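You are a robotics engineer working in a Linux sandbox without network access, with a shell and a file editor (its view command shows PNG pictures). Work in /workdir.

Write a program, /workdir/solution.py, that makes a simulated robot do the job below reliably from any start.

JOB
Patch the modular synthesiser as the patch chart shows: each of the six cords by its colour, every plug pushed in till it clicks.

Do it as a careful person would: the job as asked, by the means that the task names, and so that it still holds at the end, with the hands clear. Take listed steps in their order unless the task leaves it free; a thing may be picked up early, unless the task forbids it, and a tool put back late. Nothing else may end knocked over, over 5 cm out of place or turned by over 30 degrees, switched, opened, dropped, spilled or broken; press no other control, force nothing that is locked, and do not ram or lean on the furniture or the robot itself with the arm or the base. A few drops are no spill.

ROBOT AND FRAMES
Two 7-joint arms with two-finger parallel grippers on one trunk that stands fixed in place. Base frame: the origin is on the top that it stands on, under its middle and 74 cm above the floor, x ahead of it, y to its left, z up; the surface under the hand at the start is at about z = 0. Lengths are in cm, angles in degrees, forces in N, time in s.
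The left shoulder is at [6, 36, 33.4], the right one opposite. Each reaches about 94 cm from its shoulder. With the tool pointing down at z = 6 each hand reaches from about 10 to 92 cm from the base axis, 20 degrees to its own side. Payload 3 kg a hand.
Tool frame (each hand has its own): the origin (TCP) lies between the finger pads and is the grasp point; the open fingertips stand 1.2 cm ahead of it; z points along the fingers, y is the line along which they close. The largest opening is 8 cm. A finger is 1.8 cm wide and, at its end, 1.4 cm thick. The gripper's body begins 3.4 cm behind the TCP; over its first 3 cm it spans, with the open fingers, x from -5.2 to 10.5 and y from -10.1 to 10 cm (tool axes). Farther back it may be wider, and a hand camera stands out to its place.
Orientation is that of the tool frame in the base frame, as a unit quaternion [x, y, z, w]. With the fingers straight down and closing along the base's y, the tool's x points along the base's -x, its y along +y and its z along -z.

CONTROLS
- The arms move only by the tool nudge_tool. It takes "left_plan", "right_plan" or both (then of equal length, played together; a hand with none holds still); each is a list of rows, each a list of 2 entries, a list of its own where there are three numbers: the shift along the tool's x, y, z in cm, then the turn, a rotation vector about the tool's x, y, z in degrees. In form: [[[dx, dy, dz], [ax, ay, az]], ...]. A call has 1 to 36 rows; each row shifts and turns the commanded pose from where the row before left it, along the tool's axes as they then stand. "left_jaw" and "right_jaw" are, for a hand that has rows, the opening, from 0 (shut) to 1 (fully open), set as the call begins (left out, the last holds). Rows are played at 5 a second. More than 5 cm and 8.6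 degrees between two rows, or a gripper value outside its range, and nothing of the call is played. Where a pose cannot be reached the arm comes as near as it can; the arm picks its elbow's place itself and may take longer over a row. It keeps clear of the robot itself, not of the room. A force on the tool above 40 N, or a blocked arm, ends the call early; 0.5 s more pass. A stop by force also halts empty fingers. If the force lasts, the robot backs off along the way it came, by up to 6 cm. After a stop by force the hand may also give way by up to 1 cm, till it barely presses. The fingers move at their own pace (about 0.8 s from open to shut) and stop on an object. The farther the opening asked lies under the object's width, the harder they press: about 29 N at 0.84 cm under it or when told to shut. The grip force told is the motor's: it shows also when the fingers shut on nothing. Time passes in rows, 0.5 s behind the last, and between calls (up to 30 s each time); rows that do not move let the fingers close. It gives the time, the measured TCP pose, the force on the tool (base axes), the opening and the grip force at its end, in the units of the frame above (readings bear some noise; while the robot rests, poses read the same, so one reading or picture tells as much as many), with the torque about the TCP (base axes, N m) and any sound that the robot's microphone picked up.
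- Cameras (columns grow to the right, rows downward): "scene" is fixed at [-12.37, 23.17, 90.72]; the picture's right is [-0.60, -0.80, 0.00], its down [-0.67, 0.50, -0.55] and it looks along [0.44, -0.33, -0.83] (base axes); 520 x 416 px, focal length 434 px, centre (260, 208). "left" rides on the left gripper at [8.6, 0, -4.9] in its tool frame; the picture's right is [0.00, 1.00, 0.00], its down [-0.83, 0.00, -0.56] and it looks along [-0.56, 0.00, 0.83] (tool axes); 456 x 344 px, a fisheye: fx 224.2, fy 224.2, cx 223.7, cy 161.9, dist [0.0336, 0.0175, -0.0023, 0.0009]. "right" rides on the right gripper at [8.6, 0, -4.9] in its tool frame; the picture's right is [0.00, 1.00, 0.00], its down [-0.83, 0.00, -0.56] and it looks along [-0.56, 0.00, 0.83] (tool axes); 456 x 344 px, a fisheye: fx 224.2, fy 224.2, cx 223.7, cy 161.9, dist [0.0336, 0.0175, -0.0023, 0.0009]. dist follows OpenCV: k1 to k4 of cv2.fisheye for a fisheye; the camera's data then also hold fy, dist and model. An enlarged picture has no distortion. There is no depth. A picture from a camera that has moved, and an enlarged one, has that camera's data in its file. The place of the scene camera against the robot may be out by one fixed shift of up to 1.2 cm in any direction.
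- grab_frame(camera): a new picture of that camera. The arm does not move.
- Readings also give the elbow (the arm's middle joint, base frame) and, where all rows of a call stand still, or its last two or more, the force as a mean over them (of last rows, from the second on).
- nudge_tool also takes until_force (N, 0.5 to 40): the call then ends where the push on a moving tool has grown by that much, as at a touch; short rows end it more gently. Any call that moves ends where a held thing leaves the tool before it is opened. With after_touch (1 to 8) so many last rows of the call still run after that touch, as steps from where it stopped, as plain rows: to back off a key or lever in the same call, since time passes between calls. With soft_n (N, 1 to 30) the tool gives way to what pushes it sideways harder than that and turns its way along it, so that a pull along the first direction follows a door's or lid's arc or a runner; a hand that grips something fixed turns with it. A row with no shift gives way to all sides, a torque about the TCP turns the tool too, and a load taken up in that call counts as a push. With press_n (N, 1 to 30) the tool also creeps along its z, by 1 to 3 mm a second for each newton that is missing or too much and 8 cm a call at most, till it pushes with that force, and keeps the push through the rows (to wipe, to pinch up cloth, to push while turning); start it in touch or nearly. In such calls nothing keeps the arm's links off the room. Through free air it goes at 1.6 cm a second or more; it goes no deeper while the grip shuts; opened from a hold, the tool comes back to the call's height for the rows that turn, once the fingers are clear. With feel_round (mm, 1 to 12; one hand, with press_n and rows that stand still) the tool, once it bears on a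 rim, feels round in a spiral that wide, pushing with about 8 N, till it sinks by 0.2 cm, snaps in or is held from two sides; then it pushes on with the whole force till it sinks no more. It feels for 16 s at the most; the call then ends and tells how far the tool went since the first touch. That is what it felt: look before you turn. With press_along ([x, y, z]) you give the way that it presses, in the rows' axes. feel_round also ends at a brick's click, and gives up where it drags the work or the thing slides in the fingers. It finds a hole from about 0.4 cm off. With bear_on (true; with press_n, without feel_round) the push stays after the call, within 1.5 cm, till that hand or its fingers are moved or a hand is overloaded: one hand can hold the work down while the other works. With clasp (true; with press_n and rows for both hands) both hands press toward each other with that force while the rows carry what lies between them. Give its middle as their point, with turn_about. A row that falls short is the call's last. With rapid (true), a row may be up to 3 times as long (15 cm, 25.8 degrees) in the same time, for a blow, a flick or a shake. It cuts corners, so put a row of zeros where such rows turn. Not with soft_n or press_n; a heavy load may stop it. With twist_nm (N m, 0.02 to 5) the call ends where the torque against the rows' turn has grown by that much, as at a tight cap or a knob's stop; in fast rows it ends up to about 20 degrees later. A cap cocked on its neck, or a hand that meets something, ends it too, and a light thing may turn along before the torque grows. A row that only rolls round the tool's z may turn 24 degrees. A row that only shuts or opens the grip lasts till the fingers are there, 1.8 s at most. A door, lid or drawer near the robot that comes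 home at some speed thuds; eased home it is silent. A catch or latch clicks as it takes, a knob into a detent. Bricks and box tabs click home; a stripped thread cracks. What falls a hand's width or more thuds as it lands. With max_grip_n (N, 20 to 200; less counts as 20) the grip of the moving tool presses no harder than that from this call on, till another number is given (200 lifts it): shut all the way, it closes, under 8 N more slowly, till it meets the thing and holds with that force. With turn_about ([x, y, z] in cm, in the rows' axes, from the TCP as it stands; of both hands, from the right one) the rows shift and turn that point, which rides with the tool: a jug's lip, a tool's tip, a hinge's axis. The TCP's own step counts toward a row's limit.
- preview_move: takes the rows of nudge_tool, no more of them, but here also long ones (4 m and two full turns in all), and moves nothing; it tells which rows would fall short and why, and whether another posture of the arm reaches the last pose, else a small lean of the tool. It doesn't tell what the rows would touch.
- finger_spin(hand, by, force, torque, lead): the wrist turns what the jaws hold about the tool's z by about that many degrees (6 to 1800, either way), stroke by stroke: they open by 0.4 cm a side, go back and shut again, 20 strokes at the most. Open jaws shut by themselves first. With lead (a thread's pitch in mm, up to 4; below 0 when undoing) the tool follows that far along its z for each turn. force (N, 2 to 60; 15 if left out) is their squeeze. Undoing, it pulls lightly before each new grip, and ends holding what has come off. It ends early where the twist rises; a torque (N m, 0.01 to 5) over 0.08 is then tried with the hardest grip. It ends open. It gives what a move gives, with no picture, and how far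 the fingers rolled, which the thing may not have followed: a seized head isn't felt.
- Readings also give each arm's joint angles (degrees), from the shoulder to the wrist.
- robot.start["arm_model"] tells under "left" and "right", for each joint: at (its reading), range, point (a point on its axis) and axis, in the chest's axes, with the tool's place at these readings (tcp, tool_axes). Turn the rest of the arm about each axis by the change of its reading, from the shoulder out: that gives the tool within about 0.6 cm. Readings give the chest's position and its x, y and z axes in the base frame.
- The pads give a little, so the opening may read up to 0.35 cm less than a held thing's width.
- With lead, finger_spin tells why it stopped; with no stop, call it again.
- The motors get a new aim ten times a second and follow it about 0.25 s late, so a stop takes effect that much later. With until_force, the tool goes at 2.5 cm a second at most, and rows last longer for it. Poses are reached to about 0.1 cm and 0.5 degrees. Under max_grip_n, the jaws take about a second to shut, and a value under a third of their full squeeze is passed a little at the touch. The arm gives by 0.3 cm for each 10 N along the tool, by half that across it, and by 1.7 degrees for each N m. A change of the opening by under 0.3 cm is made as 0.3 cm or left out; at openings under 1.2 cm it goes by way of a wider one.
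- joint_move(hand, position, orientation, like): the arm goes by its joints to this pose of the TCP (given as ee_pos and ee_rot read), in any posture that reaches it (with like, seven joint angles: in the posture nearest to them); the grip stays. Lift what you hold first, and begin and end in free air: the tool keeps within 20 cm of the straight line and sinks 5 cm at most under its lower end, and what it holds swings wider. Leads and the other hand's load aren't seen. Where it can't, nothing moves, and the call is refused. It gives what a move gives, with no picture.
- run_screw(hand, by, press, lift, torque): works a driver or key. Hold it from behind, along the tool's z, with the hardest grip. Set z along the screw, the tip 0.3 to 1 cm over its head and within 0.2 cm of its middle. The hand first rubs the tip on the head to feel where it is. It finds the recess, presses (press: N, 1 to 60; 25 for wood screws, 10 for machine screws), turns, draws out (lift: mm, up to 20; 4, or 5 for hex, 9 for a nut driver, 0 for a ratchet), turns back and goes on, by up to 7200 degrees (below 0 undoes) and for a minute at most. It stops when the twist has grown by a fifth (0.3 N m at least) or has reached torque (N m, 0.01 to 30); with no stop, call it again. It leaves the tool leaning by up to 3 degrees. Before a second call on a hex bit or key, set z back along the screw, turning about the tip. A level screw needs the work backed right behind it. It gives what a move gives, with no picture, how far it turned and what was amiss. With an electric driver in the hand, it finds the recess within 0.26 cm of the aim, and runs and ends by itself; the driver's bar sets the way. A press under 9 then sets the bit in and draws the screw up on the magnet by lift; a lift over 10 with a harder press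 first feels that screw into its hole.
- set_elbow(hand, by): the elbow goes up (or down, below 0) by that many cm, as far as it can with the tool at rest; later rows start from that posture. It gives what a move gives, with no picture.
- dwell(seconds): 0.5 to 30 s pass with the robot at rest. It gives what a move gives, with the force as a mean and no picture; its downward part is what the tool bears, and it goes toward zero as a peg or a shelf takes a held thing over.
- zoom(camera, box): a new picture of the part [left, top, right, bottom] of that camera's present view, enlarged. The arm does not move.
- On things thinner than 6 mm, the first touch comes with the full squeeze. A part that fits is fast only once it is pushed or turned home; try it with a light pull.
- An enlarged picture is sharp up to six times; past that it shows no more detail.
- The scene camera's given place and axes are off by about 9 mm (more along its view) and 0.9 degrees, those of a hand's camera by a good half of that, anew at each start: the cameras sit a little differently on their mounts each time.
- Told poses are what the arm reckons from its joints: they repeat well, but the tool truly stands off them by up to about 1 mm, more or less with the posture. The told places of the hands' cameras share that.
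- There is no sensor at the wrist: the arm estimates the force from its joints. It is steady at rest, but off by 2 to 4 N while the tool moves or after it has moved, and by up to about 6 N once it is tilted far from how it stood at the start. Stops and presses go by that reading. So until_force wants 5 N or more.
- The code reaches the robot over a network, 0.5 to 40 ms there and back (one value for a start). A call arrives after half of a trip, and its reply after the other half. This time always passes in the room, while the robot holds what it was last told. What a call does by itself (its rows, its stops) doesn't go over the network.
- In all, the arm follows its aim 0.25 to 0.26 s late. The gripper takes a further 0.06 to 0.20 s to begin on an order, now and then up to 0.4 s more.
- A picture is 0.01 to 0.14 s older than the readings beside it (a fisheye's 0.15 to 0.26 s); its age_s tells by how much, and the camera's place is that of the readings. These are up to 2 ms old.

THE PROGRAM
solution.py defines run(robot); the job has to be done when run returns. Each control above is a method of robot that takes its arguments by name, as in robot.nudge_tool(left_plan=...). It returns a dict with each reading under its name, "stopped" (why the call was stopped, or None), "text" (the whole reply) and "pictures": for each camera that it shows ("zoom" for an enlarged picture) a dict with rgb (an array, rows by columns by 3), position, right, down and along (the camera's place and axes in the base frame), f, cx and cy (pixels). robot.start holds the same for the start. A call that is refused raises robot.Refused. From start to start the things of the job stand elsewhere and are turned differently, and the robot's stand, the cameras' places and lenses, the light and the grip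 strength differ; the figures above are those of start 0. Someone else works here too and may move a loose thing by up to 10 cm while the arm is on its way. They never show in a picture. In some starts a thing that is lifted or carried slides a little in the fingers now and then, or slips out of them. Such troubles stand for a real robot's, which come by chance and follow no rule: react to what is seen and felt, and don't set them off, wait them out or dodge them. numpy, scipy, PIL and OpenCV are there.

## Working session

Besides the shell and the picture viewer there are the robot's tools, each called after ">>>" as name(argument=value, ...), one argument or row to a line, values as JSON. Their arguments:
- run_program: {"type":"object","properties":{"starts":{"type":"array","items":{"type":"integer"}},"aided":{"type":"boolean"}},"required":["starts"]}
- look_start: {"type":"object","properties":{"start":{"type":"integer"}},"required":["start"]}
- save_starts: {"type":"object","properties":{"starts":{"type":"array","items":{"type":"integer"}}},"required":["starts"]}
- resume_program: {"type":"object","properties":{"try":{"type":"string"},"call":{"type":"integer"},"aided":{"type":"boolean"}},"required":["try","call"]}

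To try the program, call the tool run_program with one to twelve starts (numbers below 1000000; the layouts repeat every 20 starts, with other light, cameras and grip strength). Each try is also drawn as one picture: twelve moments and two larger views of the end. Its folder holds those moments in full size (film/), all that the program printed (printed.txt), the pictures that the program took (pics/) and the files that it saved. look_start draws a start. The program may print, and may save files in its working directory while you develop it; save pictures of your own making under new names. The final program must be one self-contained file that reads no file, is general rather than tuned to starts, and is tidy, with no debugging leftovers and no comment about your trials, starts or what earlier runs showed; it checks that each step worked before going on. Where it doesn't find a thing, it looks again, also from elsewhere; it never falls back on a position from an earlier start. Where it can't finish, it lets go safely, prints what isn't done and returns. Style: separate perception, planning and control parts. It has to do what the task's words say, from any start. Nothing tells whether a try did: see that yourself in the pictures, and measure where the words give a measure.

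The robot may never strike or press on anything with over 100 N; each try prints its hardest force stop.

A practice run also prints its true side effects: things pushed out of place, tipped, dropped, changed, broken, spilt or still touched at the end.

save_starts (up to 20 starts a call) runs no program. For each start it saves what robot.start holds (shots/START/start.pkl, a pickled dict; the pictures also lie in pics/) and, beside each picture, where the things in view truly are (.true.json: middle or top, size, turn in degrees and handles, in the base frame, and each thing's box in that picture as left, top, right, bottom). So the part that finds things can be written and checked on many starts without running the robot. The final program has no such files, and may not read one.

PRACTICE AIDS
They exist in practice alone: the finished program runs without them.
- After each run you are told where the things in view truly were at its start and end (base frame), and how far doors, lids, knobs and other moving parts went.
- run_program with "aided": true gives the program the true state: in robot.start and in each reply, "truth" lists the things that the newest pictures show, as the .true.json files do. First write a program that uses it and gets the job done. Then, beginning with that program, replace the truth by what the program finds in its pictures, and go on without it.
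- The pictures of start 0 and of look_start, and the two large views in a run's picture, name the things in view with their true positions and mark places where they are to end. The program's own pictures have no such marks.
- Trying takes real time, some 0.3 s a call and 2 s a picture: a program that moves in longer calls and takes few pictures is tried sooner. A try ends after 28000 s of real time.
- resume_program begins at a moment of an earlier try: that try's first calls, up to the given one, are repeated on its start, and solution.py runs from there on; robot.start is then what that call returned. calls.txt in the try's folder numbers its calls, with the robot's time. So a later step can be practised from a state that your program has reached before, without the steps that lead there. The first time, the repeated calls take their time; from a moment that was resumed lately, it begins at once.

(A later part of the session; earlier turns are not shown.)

View /workdir/tmp/a.png

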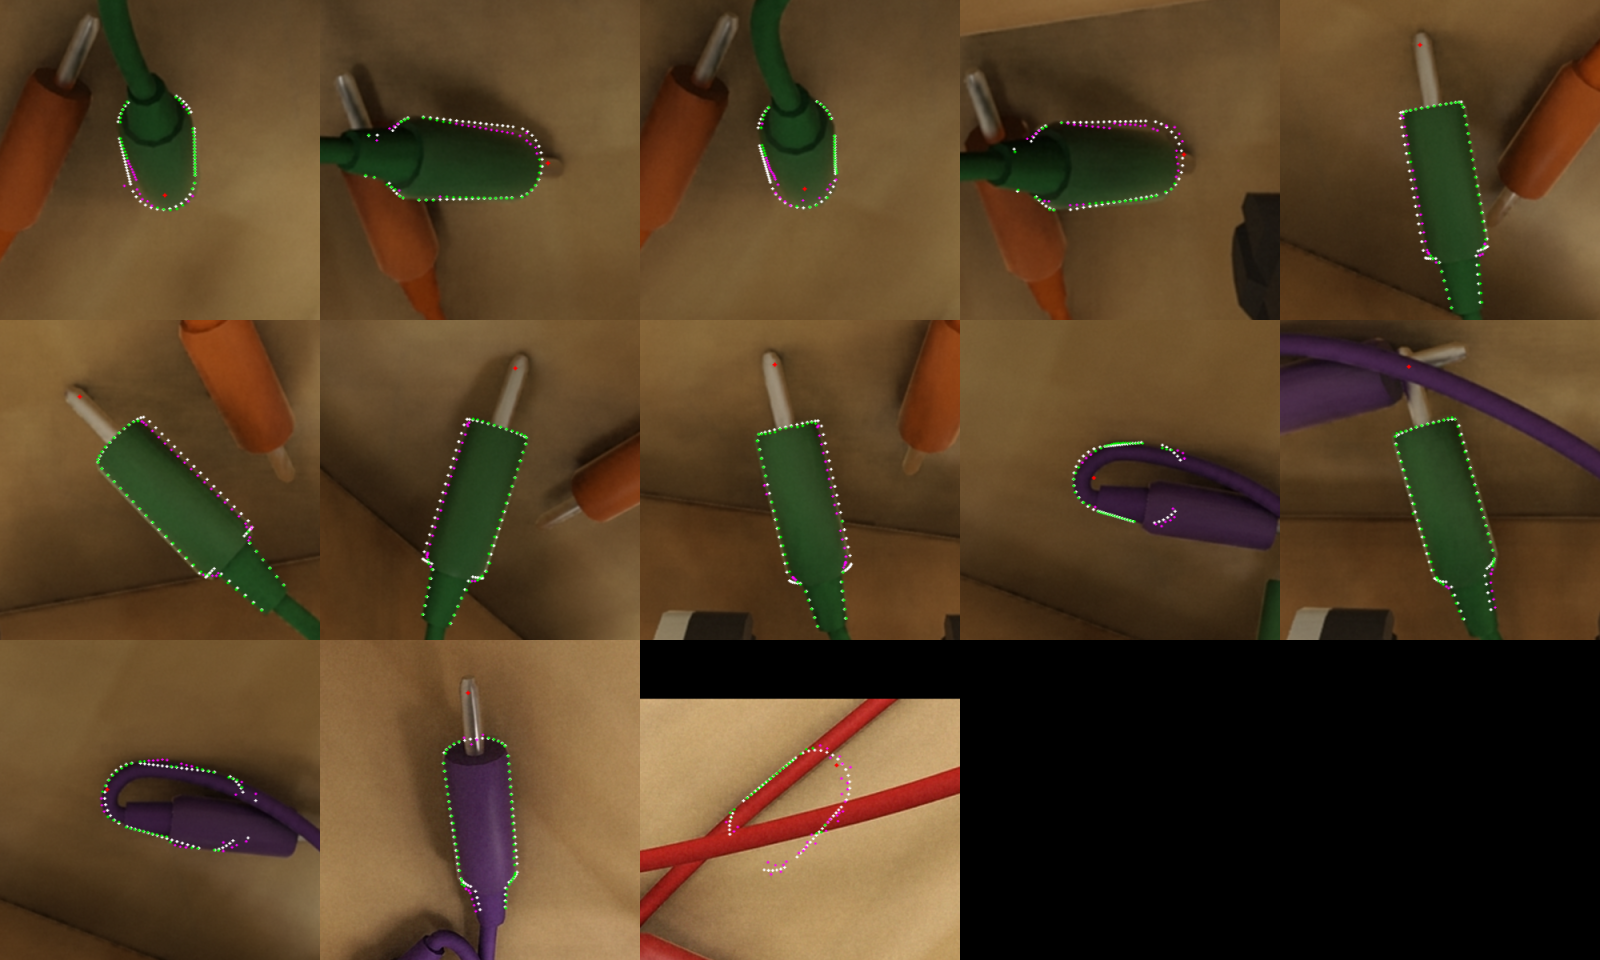

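```bash
cd /workdir; wc -l dev/src/*.py; cat dev/build.sh; cat dev/src/50_task.py
```

```text
   160 dev/src/10_base.py
   489 dev/src/20_see.py
   597 dev/src/30_plan.py
   152 dev/src/40_ctrl.py
   706 dev/src/50_task.py
  2104 total
#!/bin/bash
# build.sh [final] : concatenates dev/src into solution.py
cd /workdir
if [ "$1" = final ]; then cat dev/src/*.py | grep -v '#DBG' | sed -E "s/, tag=('[^']*'|f'[^']*'|tag)//" > solution.py; else cat dev/src/*.py "$@" > solution.py; fi
python3 -m py_compile solution.py && cp solution.py dev/sol.py


def in_tool(view, tool):
    """A view with its camera given in a tool's frame."""
    return view.placed(inverse(tool) @ view.pose)


class Job:
    """Leads the robot through the job and keeps what is known of it."""

    def __init__(self, robot):
        self.rig, self.motion = Rig(robot), Motion(robot.start)
        self.world, self.planner, self.troubles = self.motion.world, None, (Mishap, robot.Refused)
        self.panels, self.patch = {}, {}
        self.seated, self.hints, self.held, self.pulled = {}, {}, None, 0
        self.seen, self.failures = dict.fromkeys(CORD_COLOURS, UNSEEN), {colour: [] for colour in CORD_COLOURS}

    # ---------------------------------------------------------------------------- getting about

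    def follow(self, hand, joints, pose=None, rule=None):
        """Takes an arm to a posture by a free way; False if none is found."""
        rig = self.rig
        ways = (self.motion.route(hand, rig.joints(hand), joints, rig.width(hand), rig.postures(), rule) for _ in range(3))
        way = next(filter(None, ways), None)
        if way is None:
            log('   NOWAY', hand, rig.joints(hand).tolist(), joints.round(1).tolist(), rig.joints(OTHER[hand]).tolist())  #DBG
            return False
        poses = self.motion.arms[hand].forward(np.array(way))[0]
        if pose is not None:
            poses[-1] = pose
        for pose, joints in zip(poses, way):
            self.swing(hand, pose, joints)
        return True

    def travel(self, hand, joints, pose=None, rule=None):
        """The same, but it has to arrive; the other arm makes room if need be, unless it holds something."""
        other_is_free = not self.held or self.held[0] == hand
        if not (self.follow(hand, joints, pose, rule)
                or other_is_free and self.follow(OTHER[hand], PARKED[OTHER[hand]]) and self.follow(hand, joints, pose, rule)):
            raise Mishap(f"no free way for the {hand} arm")

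    def swing(self, hand, pose, joints, halvings=3):
        """A joint move; one that the robot refuses is halved, and its last bit is made on a straight line."""
        rig = self.rig
        if rig.swing(hand, pose, joints):
            return
        if not halvings:
            self.motion.shunned[hand].append(joints)
            return rig.move(hand, pose, step=2.0)
        middle = (rig.joints(hand) + joints) / 2
        self.swing(hand, self.motion.arms[hand].forward(middle[None])[0][0], middle, halvings - 1)
        self.swing(hand, pose, joints, halvings - 1)

    def lift(self, hand, *targets):
        """Leads a hand gently up through targets; where a cord catches it, slips out sideways and goes on from there."""
        rig = self.rig
        if not rig.go(hand, *targets, step=1.0, until_force=TUG):
            return
        for x, y in ((0, 0), (-7, 0), (0, 8), (0, -16), (7, 8)):
            here = rig.pose(hand)
            log('   TUG', hand, origin(here), rig.force(hand), x, y)  #DBG
            aside = lifted(here @ shift(x, y), here[2, 3] - 2)
            if (x or y) and aside[2, 3] > LOOP_HEIGHT and self.motion.fits(aside, PICK_OPENING):
                rig.go(hand, shift(z=-2) @ here, aside, step=1.0, until_force=TUG)
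            if not rig.go(hand, lifted(rig.pose(hand), targets[-1][2, 3]), targets[-1], step=1.0, until_force=TUG):
                return
        raise Mishap(f"a cord holds the {hand} hand back")

    def rise(self, hand, height=OUT_OF_LOOPS):
        if self.rig.pose(hand)[2, 3] < height - 1:
            self.lift(hand, lifted(self.rig.pose(hand), height))

    def enter(self, chain, rule=None):
        self.travel(chain.hand, chain.joints[0], chain.poses[0], rule)

    def park(self, hand):
        if np.abs(self.rig.joints(hand) - PARKED[hand]).max() > 5:
            self.travel(hand, PARKED[hand])

    def viewpoint(self, hand, target, distance, direction=UP, spread=15):
        rig = self.rig
        return self.motion.viewpoint(hand, rig.mount(hand), np.asarray(target, float), distance, direction, spread, rig.postures())

    def watch(self, target, distance, direction=UP, spread=15):
        """Brings whichever camera can do it best to look at a target, and returns its hand."""
        for _ in range(2):
            chain = min((self.viewpoint(hand, target, distance, direction, spread) for hand in HANDS),
                        key=lambda chain: chain.cost)
            if chain.cost < 6:
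                break
            for hand in HANDS:
                self.park(hand)
        if np.isinf(chain.cost):
            raise Mishap("no camera can get there")
        self.enter(chain)
        return chain.hand

    # ---------------------------------------------------------------------------- the survey

    def survey(self):
        """Finds the synthesiser, the chart and the cords, and calibrates both cameras on the jacks."""
        rig, world = self.rig, self.world
        for hand in HANDS:
            rig.move(hand, lifted(rig.pose(hand), max(HANGING, rig.pose(hand)[2, 3])), step=4.5, opening=8)
        extents = [self.motion.arms[hand].spheres(rig.joints(hand)[None], 8) for hand in HANDS]
        left, right = (max(FENCE_LEAST, (abs(centres[0, :, 1]) + radii)[BELOW_ELBOW].max() + 1) for centres, radii in extents)
        world.fence(left, -right)
        world.put("unseen things", shift(40), (25, 90, 14))
        world.put("unseen chart", shift(68), (22, 90, 31))
        panel, chart = self.find_furniture()
        middle = origin(panel)[1]
        world.drop("unseen")
        world.fence(max(FENCE_LEAST, middle + FENCE_ASIDE), min(-FENCE_LEAST, middle - FENCE_ASIDE))
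        world.put("synth case", panel @ shift(z=-PANEL_HEIGHT / 2), CASE_HALF + (PANEL_HEIGHT / 2 + 0.3,))
        world.put("synth knobs", panel @ shift(KNOB_ROW), (1.3, MODULE_MIDDLES[0] + 1.3, 1.9))
        self.put_chart(chart)
        for side in (1, -1):
            world.put(f"unseen corner {side}", panel @ shift(44, side * 61), (25, 25, 7))
        self.planner = Planner(self.motion, panel)
        for hand, side in zip(HANDS, (1, -1)):
            for x in (-16, 6):
                self.spot(hand, carry(panel, (x, side * 30, -PANEL_HEIGHT)), 17)
        for hand in HANDS:
            self.park(OTHER[hand])
            self.calibrate(hand)
        self.planner.panel = self.panels["left"]
        self.read(chart)

    def find_furniture(self):
        rig, views, panel, chart = self.rig, [], None, None
        for x, y in ((28, 30), (34, 14), (24, 40)):
            for hand, side in zip(HANDS, (1, -1)):
                chain = self.viewpoint(hand, (x, side * y, 0), 52)
                if np.isfinite(chain.cost):
                    self.enter(chain)
            for hand in HANDS:
                views.append(rig.look(hand, tag='survey'))
                rig.casts[hand] = colour_cast(views[-1], plane(np.eye(4), np.arange(10, 55), np.arange(-45, 45)))
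            panel, chart = find_panel(views), find_chart(views)
            if panel is not None and chart is not None:
                return panel, chart
        raise Mishap("the synthesiser or its chart is not to be seen")

    def put_chart(self, chart):
        self.world.put("chart", chart @ shift(CHART_HEIGHT / 2, 0, -3), (CHART_HEIGHT / 2, CHART_HALF_WIDTH, 3), 1.5)

    def calibrate(self, hand):
        """Looks at the jacks with the hand rolled and shifted, to learn how its camera really sits."""
        rig, panel = self.rig, self.planner.panel
        for _ in range(3):
            y, yaw, side = self.motion.rng.uniform([-12, -180, -1], [12, 180, 1], (150, 3)).T
            base, aside = (panel @ shift(-2, y + sign * 6.5 * np.sign(side), 11) @ turn("z", yaw) @ DOWNWARD for sign in (1, -1))
            poses = [base @ turn("z", roll) for roll in (-75, 0, 75)] + [aside @ turn("z", 20)]
            chain = self.motion.best(hand, poses, abs(y + 6.5 * np.sign(side)) / 12, 8, rig.joints(hand))
            if np.isinf(chain.cost):
                continue
            self.enter(chain)
            views = []
            for pose in chain.poses:
                if views:
                    rig.move(hand, pose)
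                views.append(rig.look(hand, origin(lifted(pose, PANEL_HEIGHT)), 12, tag='cal'))
            found = calibrate(views, panel)
            if found:
                rig.corrections[hand], self.panels[hand] = found
                return
        raise Mishap(f"the {hand} camera could not be calibrated")

    def read(self, chart):
        """Reads from the chart which jacks each cord joins."""
        for distance, aside in ((42, 0), (36, 0.35), (46, -0.35), (34, 0)):
            target = carry(chart, (17, 0, 0))
            hand = self.watch(target, distance, chart[:3, 2] + 0.3 * UP + aside * chart[:3, 1])
            view = self.rig.look(hand, target, 24, tag='chart')
            found = find_chart([view])
            if found is not None:
                chart = refine_chart(view, found)[0]
                self.patch = read_chart(view, chart) or {}
                if self.patch:
                    log('patch', self.patch)  #DBG
                    return self.put_chart(chart)
        raise Mishap("the chart could not be read")

    # ---------------------------------------------------------------------------- finding plugs

    def table_points(self, middle, radius):
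        """A raster of places round a point where a plug could lie."""
        span = np.arange(-radius, radius, 0.2)
        points = plane(shift(middle[0], middle[1], BARREL_RADIUS), span, span).reshape(-1, 3)
        return points[self.world.distance(points, ("table", "fence", "unseen")) > 0.5]

    def spot(self, hand, middle, radius):
        """Notes the plugs and cords that a hand's camera sees lying round a point."""
        view, points = self.rig.look(hand, middle, radius, tag='spot'), self.table_points(middle, 1.2 * radius)

        def merged(found, known, apart):
            found = found[self.motion.in_sight(view.eye, origin(found), {})]
            kept = (length(origin(known) - middle) > 0.7 * radius) & (nearest(origin(known), origin(found)) > apart)
            return np.concatenate([found, known[kept]])

        for colour, known in self.seen.items():
            self.seen[colour] = Seen(*map(merged, look_for_cord(view, colour, points), known, (2.5, 1.5, 1.5, 1.5)))
        log('  known', {c: ([(origin(p)[:2].round(1).tolist(), round(float(heading(p[:3, 2])))) for p in s.plugs], len(s.pieces), len(s.marks), len(s.blobs)) for c, s in self.seen.items()})  #DBG

    def forget(self, colour, place):
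        """Drops what was seen of a cord, but for a place at which to look for it."""
        self.seen[colour], self.hints[colour] = UNSEEN, place * [1, 1, 0]

    def locate(self, colour):
        """Looks for a cord's plugs where it was last; failing that, along the cord or all over the table."""
        seen, zones = self.seen[colour], list(carry(self.planner.panel, [(x, y, -PANEL_HEIGHT) for x, y in SEARCH_ZONES]))
        places = [origin(poses).mean(0) for poses in (seen.plugs[:len(self.open_jacks(colour))], seen.pieces) if len(poses)]
        self.forget(colour, np.mean(places, 0) if places else self.hints.get(colour, zones[0]))
        zones = sorted(zones + [self.hints[colour]], key=lambda zone: length(zone - self.hints[colour]))
        followed = 0
        while zones and not len(self.seen[colour].plugs) and followed < 2:
            places = origin(self.seen[colour].pieces)
            if len(places):
                zone = places[length(places - places.mean(0)).argmax()] if followed else places.mean(0)
                followed += 1
            else:
                zone = zones.pop(0)
            try:
                self.spot(self.watch(zone, 40), zone, 17)
            except Mishap as mishap:
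                self.report("Looking for the cord", mishap)

    def open_jacks(self, colour):
        return [jack for jack in self.patch.get(colour, (None, None)) if jack not in self.seated]

    def scene(self, colour):
        """What the planner has to know for one cord."""
        def gathered(part, colours):
            return origin(np.concatenate([getattr(self.seen[name], part) for name in colours] + [UNSEEN.marks]))

        jacks, seen, others = self.open_jacks(colour), self.seen[colour], set(CORD_COLOURS) - {colour}
        anchor = next((self.planner.anchor(jack) for jack in self.patch[colour] if jack in self.seated), None)
        return Scene(seen._replace(plugs=seen.plugs[:len(jacks)]), jacks, anchor, self.seated, gathered("marks", others),
                     gathered("marks", others & set(self.seated.values())), gathered("blobs", CORD_COLOURS),
                     self.failures[colour], self.rig.postures())

    # ---------------------------------------------------------------------------- picking up and laying down

    def sight(self, colour, hand, thing, is_cord):
        """A close view of a plug or piece of cord, and where it lies by that view."""
        middle = carry(thing, (0, 0, 0 if is_cord else -BARREL_LENGTH / 2))
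        view, points = self.rig.look(hand, middle, 5.5, tag='pick'), self.table_points(middle, 4)
        if is_cord:
            pieces = find_cord(view, tint(view, colour), points - (BARREL_RADIUS - CORD_RADIUS) * UP)
            found = [piece @ turn("x", way) for piece in pieces for way in (0, 180)]
        else:
            found = find_plugs(view, tint(view, colour), points)
        found = [pose for pose in found if length(origin(pose) - origin(thing)) < 2.5 and pose[:3, 2] @ thing[:3, 2] > 0.88]
        if not found:
            raise Mishap("it does not lie where it did")
        found = min(found, key=lambda pose: length(origin(pose) - origin(thing)))
        return view, frame(origin(found), found[:3, 2], UP)

    def approach(self, colour, hand, grasp):
        """Looks at a thing sidelong and from close above; returns its pose, and the tool's for grasping it."""
        self.rig.note = dict(colour=colour, part=grasp.part, thing=grasp.thing)  #DBG
        is_cord = grasp.part == "cord"
        first, thing = self.sight(colour, hand, grasp.thing, is_cord)
        self.rig.move(hand, thing @ grasp.hold @ shift(z=-3.5), opening=grasp.opening)
        second, thing = self.sight(colour, hand, thing, is_cord)
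        if is_cord:
            return thing, thing @ grasp.hold
        plug, share = fit_plug([first, second], colour, thing, (0.25, 0.35, 0.4, 6, 8))
        plug = plug if share > LEAST_SHARE else thing
< truncated lines 282-403 >
...ew = view  #DBG
        return frame(carry(panel, JACKS[jack]), -UP, facing)

    def insert(self, colour, hand, jack, grip, facing):
        """Puts the held plug into the jack and pushes it home; where it doesn't click, clears the way and tries again."""
        rig = self.rig
        seat = frame(carry(self.panels[hand], JACKS[jack]), -UP, facing) @ inverse(grip)
        rig.move(hand, shift(z=6) @ seat, step=2.5)
        rig.move(hand, shift(z=AIM_HEIGHT) @ seat, step=1.2, until_force=15)
        self.check_hold(hand)
        rig.note = dict(colour=colour, holder=hand, grip=grip, jack=jack, seated=dict(self.seated))  #DBG
        plug = self.aim(hand, jack, facing)
        self.measure(colour, hand, [in_tool(self.last_view, rig.pose(hand))], grip)  #DBG
        for reach in (0, 1.0, 1.6):
            if reach:
                self.sweep(hand, plug @ TAKE, reach)
            home = self.push_home(hand, plug, grip)
            log('  RESULT', colour, jack, hand, home, rig.state['time_s'])  #DBG
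            if home:
                self.seat(jack, colour)
                self.rise(hand)
                return self.park(hand)
            self.draw_out(hand, shift(z=2 * CORD_RADIUS) @ plug @ TAKE)
            self.check_hold(hand)
            grip = inverse(TAKE)
        raise Mishap("the plug does not click")

    def seat(self, jack, colour):
        self.seated[jack] = colour
        self.world.put(f"plug {jack}", at(self.planner.mouth(jack) + 1.9 * UP), (0, 0, 1.6), BARREL_RADIUS)

    def unseat(self, jack):
        del self.seated[jack]
        self.pulled += 1
        self.world.drop(f"plug {jack}")

    def push_home(self, hand, plug, grip):
        """Brings the held plug into its jack, pushes and lets go; tells whether it clicked."""
        rig, seat, clicks = self.rig, plug @ inverse(grip), self.rig.clicks
        self.find_hole(hand, seat)
        if rig.clicks == clicks:
            self.push(hand, seat, (14, 19, 24))
        if rig.clicks == clicks:
            self.depth(hand, seat)
        self.let_go(hand, LOOSE_OPENING)
        if rig.clicks == clicks:
            self.push_by_shoulder(hand, plug)
        if rig.clicks > clicks:
            self.press_on(hand)
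        return rig.clicks > clicks

    def press_on(self, hand):
        """Takes a fresh hold of a plug that has clicked, and presses it the last bit of its way."""
        rig = self.rig
        rig.grip(hand, 0)
        if self.grips(hand, "barrel") or self.grips(hand, "sleeve"):
            rig.press(hand, 18)
            rig.press(hand, 4)
        rig.grip(hand, LOOSE_OPENING)

    def depth(self, hand, seat):
        """How far the pin is in its jack, as long as the plug stands upright in it."""
        offset = origin(self.rig.pose(hand)) - origin(seat)
        log('  peck', offset[2].round(2), offset[:2], self.rig.force(hand))  #DBG
        if length(offset[:2]) > 0.55 and offset[2] < PIN_LENGTH - 0.3:
            raise Mishap("the plug keels over")
        return PIN_LENGTH - offset[2]

    def find_hole(self, hand, seat):
        """Lowers the pin gently into the jack; where it meets the rim, feels round for the hole."""
        rig = self.rig
        for x, feel in ((0, 3), (0.3, 5), (-0.3, 5)):
            rig.go(hand, shift(z=PIN_LENGTH + 0.6) @ seat @ shift(x), step=0.5)
            rig.go(hand, shift(z=PIN_LENGTH - 0.8) @ seat @ shift(x), step=0.15, until_force=9)
            if self.depth(hand, seat) < 0.35:
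                rig.press(hand, 11, feel)
            if self.depth(hand, seat) > 0.35:
                return
            self.check_hold(hand)
        raise Mishap("the pin does not find the hole")

    def push(self, hand, seat, forces):
        """Pushes harder and harder, at last feeling round, till the plug clicks or the fingers slide on past it."""
        rig, clicks = self.rig, self.rig.clicks
        for force, feel in [(force, None) for force in forces] + [(forces[-1], 2)]:
            rig.press(hand, force, feel)
            if rig.clicks > clicks or rig.pose(hand)[2, 3] < seat[2, 3] - 0.25:
                break
        log('  push', rig.clicks > clicks, rig.force(hand), origin(rig.pose(hand)) - origin(seat))  #DBG
        rig.press(hand, 4)

    def push_by_shoulder(self, hand, plug):
        """Pushes a plug by its sleeve, where the fingertips can't slide past the barrel; False if no plug stands there."""
        rig, seat = self.rig, plug @ shift(z=-BARREL_LENGTH - FINGERTIP)
        rig.move(hand, shift(z=0.8) @ seat, step=1.0, until_force=15)
        width = rig.grip(hand, 0)
        if self.grips(hand, "sleeve"):
            self.push(hand, seat, (14, 20, 25, 29))
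        rig.grip(hand, LOOSE_OPENING)
        return width > GRIPPED["sleeve"][0]

    def draw_out(self, hand, tool):
        """Takes a plug that stands in a jack by its barrel and pulls it out, if the fingers find one."""
        rig = self.rig
        rig.move(hand, tool, step=0.7, until_force=15)
        if rig.grip(hand, 0) > GRIPPED["barrel"][0]:
            self.check_hold(hand)
            if rig.go(hand, shift(z=AIM_HEIGHT) @ tool, step=0.15, until_force=32):
                raise Mishap("the plug does not come out")
            self.check_hold(hand)
            self.held = (hand, Grasp(None, SLANTING))

    def sweep(self, hand, seat, reach):
        """Strokes outward from a jack with the held plug's pin, to push away a cord that lies under the barrel."""
        low = shift(z=PIN_LENGTH + 0.1) @ seat
        for angle in np.arange(0, 360, 60):
            self.rig.go(hand, low, at(carry(turn("z", angle), (reach, 0, 0))) @ low, step=0.4, until_force=8)
        self.rig.go(hand, shift(z=0.5) @ low, step=0.4)

    def reach_plug(self, jack, cord_way):
        """Brings an open hand over a plug that should be in its jack; returns the hand and the plug's pose."""
        chain = min((self.planner.insertion(hand, jack, cord_way, self.seated, astride=True) for hand in HANDS),
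                    key=lambda chain: chain.cost)
        if np.isinf(chain.cost):
            raise Mishap(f"no hand can reach {jack}")
        self.park(OTHER[chain.hand])
        self.enter(chain)
        self.rig.move(chain.hand, shift(z=4.5) @ chain.poses[-1], opening=PICK_OPENING)
        return chain.hand, self.aim(chain.hand, jack, chain.poses[-1][:3, 0])

    def unplug(self, colour):
        """Pulls out the one plug of a cord whose other end is out of reach, and lays it down."""
        jack = next(jack for jack in self.patch[colour] if jack in self.seated)
        log('UNPLUG', colour, jack)  #DBG
        self.failures[colour].append(self.hints[colour])
        self.forget(colour, self.hints[colour])
        hand, plug = self.reach_plug(jack, unit((self.hints[colour] - self.planner.mouth(jack)) * [1, 1, 0]))
        self.draw_out(hand, plug @ TAKE)
        self.unseat(jack)
        self.recover(colour)

    # ---------------------------------------------------------------------------- when a step fails

    def report(self, what, mishap):
        log('MISHAP', what, mishap, self.rig.state['time_s'])  #DBG
        if 1: return  #DBG
        print(f"{what}: {mishap}.")

    def back_off(self, hand):
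        """Opens a hand that carries nothing, and draws it back from whatever it is close to."""
        rig = self.rig
        rig.grip(hand, max(rig.width(hand), PICK_OPENING))
        place = origin(rig.pose(hand))
        if self.world.distance(place) < 6 or length(place - origin(rig.pose(OTHER[hand]))) < 9:
            rig.go(hand, rig.pose(hand) @ shift(z=-7), step=1.5, until_force=15)
        if place[2] < OVER_PLUGS + 1 and rig.pose(hand)[2, 2] < -0.5:
            self.rise(hand)

    def put_down(self, colour):
        """Lifts what a hand holds clear and lays it out on the table."""
        rig, (hand, grasp), scene = self.rig, self.held, self.scene(colour)
        if not self.grips(hand, grasp.part):
            grasp = Grasp(None, shift(x=2) @ GIVE)
        self.park(OTHER[hand])
        self.rise(hand, HANGING if scene.anchor is None else OVER_PLUGS + 4)
        staging = self.planner.staging(hand, grasp, rig.joints(hand), scene, EASY)
        if np.isinf(staging.cost):
            raise Mishap("there is no place to lay the cord")
        self.lay(colour, staging, scene.anchor)

    def abandon(self, colour):
        """Lets go of a cord where the hand is, as low as it gets."""
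        rig, hand = self.rig, self.held[0]
        if rig.width(hand) > EMPTY:
            rig.go(hand, lifted(rig.pose(hand), 3), step=1.0, until_force=TUG)
        self.forget(colour, origin(rig.pose(hand)))
        self.let_go(hand)

    def recover(self, colour):
        """Leaves both hands empty and clear, with the cord on the table if a hand still has it."""
        for attempt in range(4):
            try:
                if self.held and (attempt > 1 or self.rig.width(self.held[0]) <= EMPTY):
                    self.abandon(colour)
                for hand in HANDS:
                    if not self.held or self.held[0] != hand:
                        self.back_off(hand)
                return self.held and self.put_down(colour)
            except self.troubles as mishap:
                self.report("Getting clear", mishap)

    # ---------------------------------------------------------------------------- the job

    def advance(self, colour, idle):
        """One step with a cord: plugs in one end, or else gets it to lie where that can be done.

        The more steps have been idle, the more awkward a step may be before an easier way round is sought.
        """
        rig = self.rig
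        self.locate(colour)
        scene = self.scene(colour)
        for limit in (EASY + 1.5 * idle, UTMOST, UTMOST) if scene.anchor is None or idle < 5 else ():
            plan = self.planner.transfer(scene, min(limit, UTMOST))
            if plan is not None:
                log('PLAN', colour, round(plan.cost, 1), plan.pick.hand, plan.jack, rig.state['time_s'], '' if plan.landing is None else (origin(plan.landing), heading(plan.landing[:3, 2]).round()))  #DBG
                grip = self.hand_over(colour, plan, self.pick(colour, plan.grasp, plan.pick), scene.anchor)
                taker = plan.take.hand
                self.enter(plan.insertion, leash_to_jack(origin(rig.pose(taker)), scene.anchor, plan.landing))
                return self.insert(colour, taker, plan.jack, grip, plan.insertion.poses[-1][:3, 0])
            plan = self.planner.restaging(scene, min(limit + 2, UTMOST))
            if plan is not None:
                log('RESTAGE', colour, rig.state['time_s'])  #DBG
                self.pick(colour, *plan[:2])
                return self.lay(colour, plan[2], scene.anchor)
        if scene.anchor is None:
            raise Impasse("no hand can take it")
        self.unplug(colour)

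    def connect(self, colour, steps):
        """Works on a cord till both its plugs are in, for so many steps at most."""
        idle = impasses = 0
        for _ in range(steps):
            left = self.open_jacks(colour)
            if not left or impasses == 3:
                return
            try:
                self.advance(colour, idle)
            except self.troubles as mishap:
                impasses += isinstance(mishap, Impasse)
                self.report(f"The {colour} cord", mishap)
                self.recover(colour)
            idle = idle + 1 if self.open_jacks(colour) == left else 0

    def doubtful(self):
        """The jacks in which the cameras don't plainly see the plug that should be there."""
        panel, covers, holes = self.planner.panel, dict.fromkeys(self.seated, 0.0), set()
        for y, side in ((10, 0.3), (10, -0.4), (-10, 0.4), (-10, -0.3)):
            target = carry(panel, (-3, y, 1.5))
            try:
                hand = self.watch(target, 30, panel[:3, :3] @ (-0.7, side, 1), 20)
            except Mishap as mishap:
                self.report("Looking at the patch", mishap)
                continue
            self.rig.note = dict(seated=dict(self.seated), panel=self.panels[hand])  #DBG
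            view = self.rig.look(hand, target, 12, tag='check')
            for jack, colour in self.seated.items():
                cover, hole = inspect_jack(view, self.panels[hand], jack, colour)
                covers[jack] = max(covers[jack], cover)
                holes |= {jack} if hole else set()
        log('CHECK', {j: round(float(c), 2) for j, c in covers.items()}, holes)  #DBG
        return [jack for jack, cover in covers.items() if cover < 0.35 or jack in holes]

    def feel_for(self, jack):
        """Presses a plug home if it is in its jack, and notes it if not."""
        clicks = self.rig.clicks
        hand, plug = self.reach_plug(jack, self.planner.panel[:3, 0])
        if not self.push_by_shoulder(hand, plug):
            self.forget(self.seated[jack], self.planner.mouth(jack))
            self.unseat(jack)
        elif self.rig.clicks > clicks:
            self.pulled += 1
            self.press_on(hand)
        self.rise(hand)

    def inspect(self):
        """Looks over the patch and feels for each doubtful plug; for all of them, if more were heard coming out."""
        try:
            for jack in self.doubtful():
                self.feel_for(jack)
            for jack in list(self.seated)[::-1]:
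                if self.rig.pops > self.pulled:
                    self.feel_for(jack)
            self.pulled = self.rig.pops
        except self.troubles as mishap:
            self.report("Checking the patch", mishap)
            self.recover(None)

    def withdraw(self):
        for hand in HANDS:
            try:
                self.park(hand)
            except self.troubles as mishap:
                self.report("Parking", mishap)

    def order(self):
        """The cords from the back row to the front, so that no loop falls over an open jack."""
        def key(colour):
            places = np.array([JACKS[jack] for jack in self.patch[colour]])
            return -places[:, 0].sum(), np.ptp(places[:, 1])
        return sorted(self.patch, key=key)

    def undone(self):
        return [colour for colour in CORD_COLOURS if self.open_jacks(colour)]


GRIPPED = {"barrel": (0.92, 1.24), "sleeve": (0.42, 0.92), "cord": (-1, 0.7)}
EMPTY, PAD_MIDDLE, TUG, LEAST_SHARE = 0.03, 1.85, 11.0, 0.45
SEARCH_ZONES = ((-16, 30), (6, 32), (-16, -30), (6, -32), (-20, 0), (-5, 48), (-5, -48), (14, 0))


def run(robot):
    job = Job(robot)
    t0 = time.time()  #DBG
    try:
        job.survey()
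    except job.troubles as mishap:
        job.report("Surveying the table", mishap)
    for steps in (9, 12, 12) if job.patch else ():
        for colour in job.order():
            job.connect(colour, steps)
            log('real', time.time() - t0)  #DBG
        job.inspect()
        if not job.undone():
            break
    job.withdraw()
    print("Not patched: " + ", ".join(job.undone()) if job.undone() else "All six cords are patched.")
```

```bash
cd /workdir; sed -n 275,410p dev/src/50_task.py
```

```text
        log('  pick', colour, hand, origin(plug), 'pitch', np.degrees(np.arcsin(plug[2, 2])).round(1), 'rise', round(rise, 2), 'share', round(share, 2), 'vs planned', origin(plug) - origin(grasp.thing), true_plug(self.rig, colour, plug))  #DBG
        return plug, shift(z=rise) @ tool

    def pick(self, colour, grasp, chain):
        """Picks up a lying plug or cord; returns its pose in the tool frame."""
        rig, hand = self.rig, chain.hand
        self.forget(colour, origin(grasp.thing))
        self.failures[colour].append(origin(grasp.thing @ grasp.hold))
        self.park(OTHER[hand])
        self.enter(chain)
        rig.move(hand, chain.poses[1])
        thing, tool = self.approach(colour, hand, grasp)
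        rig.move(hand, tool @ shift(z=-1.8))
        rig.go(hand, tool, step=0.4, until_force=12)
        if length(origin(rig.pose(hand)) - origin(tool)) > 0.25:
            raise Mishap("something is in the way of the fingers")
        rig.grip(hand, 0)
        if not (self.grips(hand, grasp.part) or grasp.part == "sleeve" and self.grips(hand, "barrel")):
            raise Mishap("the fingers closed on something else")
        self.held, grip = (hand, grasp), squared_up(inverse(rig.pose(hand)) @ thing)
        self.lift(hand, tool @ shift(z=-2), *chain.poses[3:])
        self.failures[colour].pop()
        return grip

    def lower(self, chain, end):
        """Lets a hanging cord come to rest, then lays it down along a chain."""
        self.rig.call("dwell", seconds=3)
        self.rig.move(chain.hand, *chain.poses[1:end], step=1.5)

    def lay(self, colour, staging, anchor):
        """Lays the held cord out where its plug can be taken."""
        rig, (hand, grasp), down = self.rig, self.held, staging.poses[-1]
        self.enter(staging, leash(origin(rig.pose(hand)), anchor))
        self.forget(colour, origin(staging.poses[0] if grasp.part == "cord" else down))
        self.lower(staging, -1)
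        rig.go(hand, shift(z=0.15) @ down, step=0.6, until_force=12)
        self.let_go(hand)
        self.rise(hand)

    def let_go(self, hand, opening=PICK_OPENING):
        self.rig.grip(hand, opening)
        self.held = None

    def grips(self, hand, part):
        """Whether a hand's opening fits that part of a cord."""
        least, most = GRIPPED[part]
        return least <= self.rig.width(hand) <= most

    def check_hold(self, hand):
        if not self.grips(hand, "barrel"):
            raise Mishap(f"the {hand} hand has lost the barrel")

    # ---------------------------------------------------------------------------- from hand to hand

    def measure(self, colour, hand, views, grip, foreign=()):
        """The held plug's pose in the tool frame by views given in that frame, or as it was if they don't show it."""
        found, share = fit_plug(views, colour, grip, (0.2, 0.03, 0.35, 0.7, 7), self.rig.width(hand), foreign)
        log('  measured', colour, hand, 'change', origin(inverse(grip) @ found), rotation_vector(inverse(grip) @ found), round(share, 2), true_grip(self.rig, colour, hand, found))  #DBG
        return found if share > LEAST_SHARE else grip

    def hand_over(self, colour, plan, grip, anchor):
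        """Passes the plug to the other hand; returns its pose in that hand's frame."""
        rig, giver, taker = self.rig, plan.offer.hand, plan.take.hand
        self.enter(plan.offer, leash(origin(rig.pose(giver)), anchor))
        if plan.landing is not None:
            self.forget(colour, origin(plan.landing))
            self.lower(plan.offer, -1)
        self.check_hold(giver)
        rig.grip(taker, TAKE_OPENING)
        self.enter(plan.take)
        tool = rig.pose(giver)
        middle = carry(tool @ grip, (0, 0, -1))
        rig.note = dict(colour=colour, holder=giver, grip=grip)  #DBG
        views = [in_tool(rig.look(taker, middle, 3, tag='offer'), tool)]
        rig.move(taker, plan.take.poses[1])
        views += [in_tool(rig.look(hand, middle, 3, tag='offer'), tool) for hand in (taker, giver)]
        self.check_hold(giver)
        grip = self.measure(colour, giver, views, grip, (0, 1))
        slide, pitch = origin(plan.grasp.hold @ grip)[2], rotation_vector(GIVE @ grip)[1]
        log('  offered', origin(GIVE @ grip), round(pitch, 1))  #DBG
        if abs(slide) > 0.65 or not -34 < pitch < 24:
            raise Mishap("the plug sits badly in the fingers")
        aim = grip @ shift(z=-PAD_MIDDLE) @ turn("y", np.clip(pitch, -8, 14) - pitch) @ shift(z=PAD_MIDDLE - slide)
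        line_up, take = (tool @ aim @ plan.grasp.hold @ inverse(plan.offer.poses[-2]) @ pose for pose in plan.take.poses[2:4])
        rig.move(taker, between(*plan.take.poses[:2], 0.5), line_up, step=1.5)
        # Fingers that close on those of the giver try again a little farther back.
        for take in take @ shift(z=np.array([0, -0.17, -0.34])):
            rig.move(taker, take, step=0.7, until_force=14, opening=TAKE_OPENING)
            if rig.grip(taker, 0) <= GRIPPED["barrel"][1]:
                break
        self.check_hold(taker)
        grip = squared_up(inverse(rig.pose(taker)) @ tool @ grip)
        self.let_go(giver, 3)
        self.held = (taker, Grasp(None, SLANTING))
        rig.move(giver, plan.offer.poses[-1], step=1.5)
        rig.note = dict(colour=colour, holder=taker, grip=grip)  #DBG
        views = []
        for pose in (take @ turn("z", -ROLL), take @ turn("z", ROLL)):
            rig.move(taker, pose)
            views.append(in_tool(rig.look(giver, carry(pose @ grip, (0, 0, -1)), 3, tag='held'), rig.pose(taker)))
        views.append(in_tool(rig.look(taker, carry(pose @ grip, (0, 0, -1)), 3, tag='held'), rig.pose(taker)))
        self.check_hold(taker)
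        grip = self.measure(colour, taker, views, grip, (0, 1))
        log('  held', origin(grip), rotation_vector(grip))  #DBG
        rig.move(taker, take)
        self.park(giver)
        return grip

    # ---------------------------------------------------------------------------- at the jack

    def aim(self, hand, jack, facing):
        """For a hand that hovers over a jack: the pose of a plug at home in it, with its x axis facing the given way."""
        panel = self.panels[hand]
        view = self.rig.look(hand, carry(panel, JACKS[jack]) + 1.5 * UP, 5.5, tag='aim')
        panel, shows = refine_panel(view, panel, jack, self.seated)
        log('  aim', jack, shows)  #DBG
        self.last_view = view  #DBG
        return frame(carry(panel, JACKS[jack]), -UP, facing)

    def insert(self, colour, hand, jack, grip, facing):
        """Puts the held plug into the jack and pushes it home; where it doesn't click, clears the way and tries again."""
        rig = self.rig
        seat = frame(carry(self.panels[hand], JACKS[jack]), -UP, facing) @ inverse(grip)
        rig.move(hand, shift(z=6) @ seat, step=2.5)
        rig.move(hand, shift(z=AIM_HEIGHT) @ seat, step=1.2, until_force=15)
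        self.check_hold(hand)
        rig.note = dict(colour=colour, holder=hand, grip=grip, jack=jack, seated=dict(self.seated))  #DBG
        plug = self.aim(hand, jack, facing)
        self.measure(colour, hand, [in_tool(self.last_view, rig.pose(hand))], grip)  #DBG
        for reach in (0, 1.0, 1.6):
            if reach:
                self.sweep(hand, plug @ TAKE, reach)
            home = self.push_home(hand, plug, grip)
            log('  RESULT', colour, jack, hand, home, rig.state['time_s'])  #DBG
            if home:
                self.seat(jack, colour)
```

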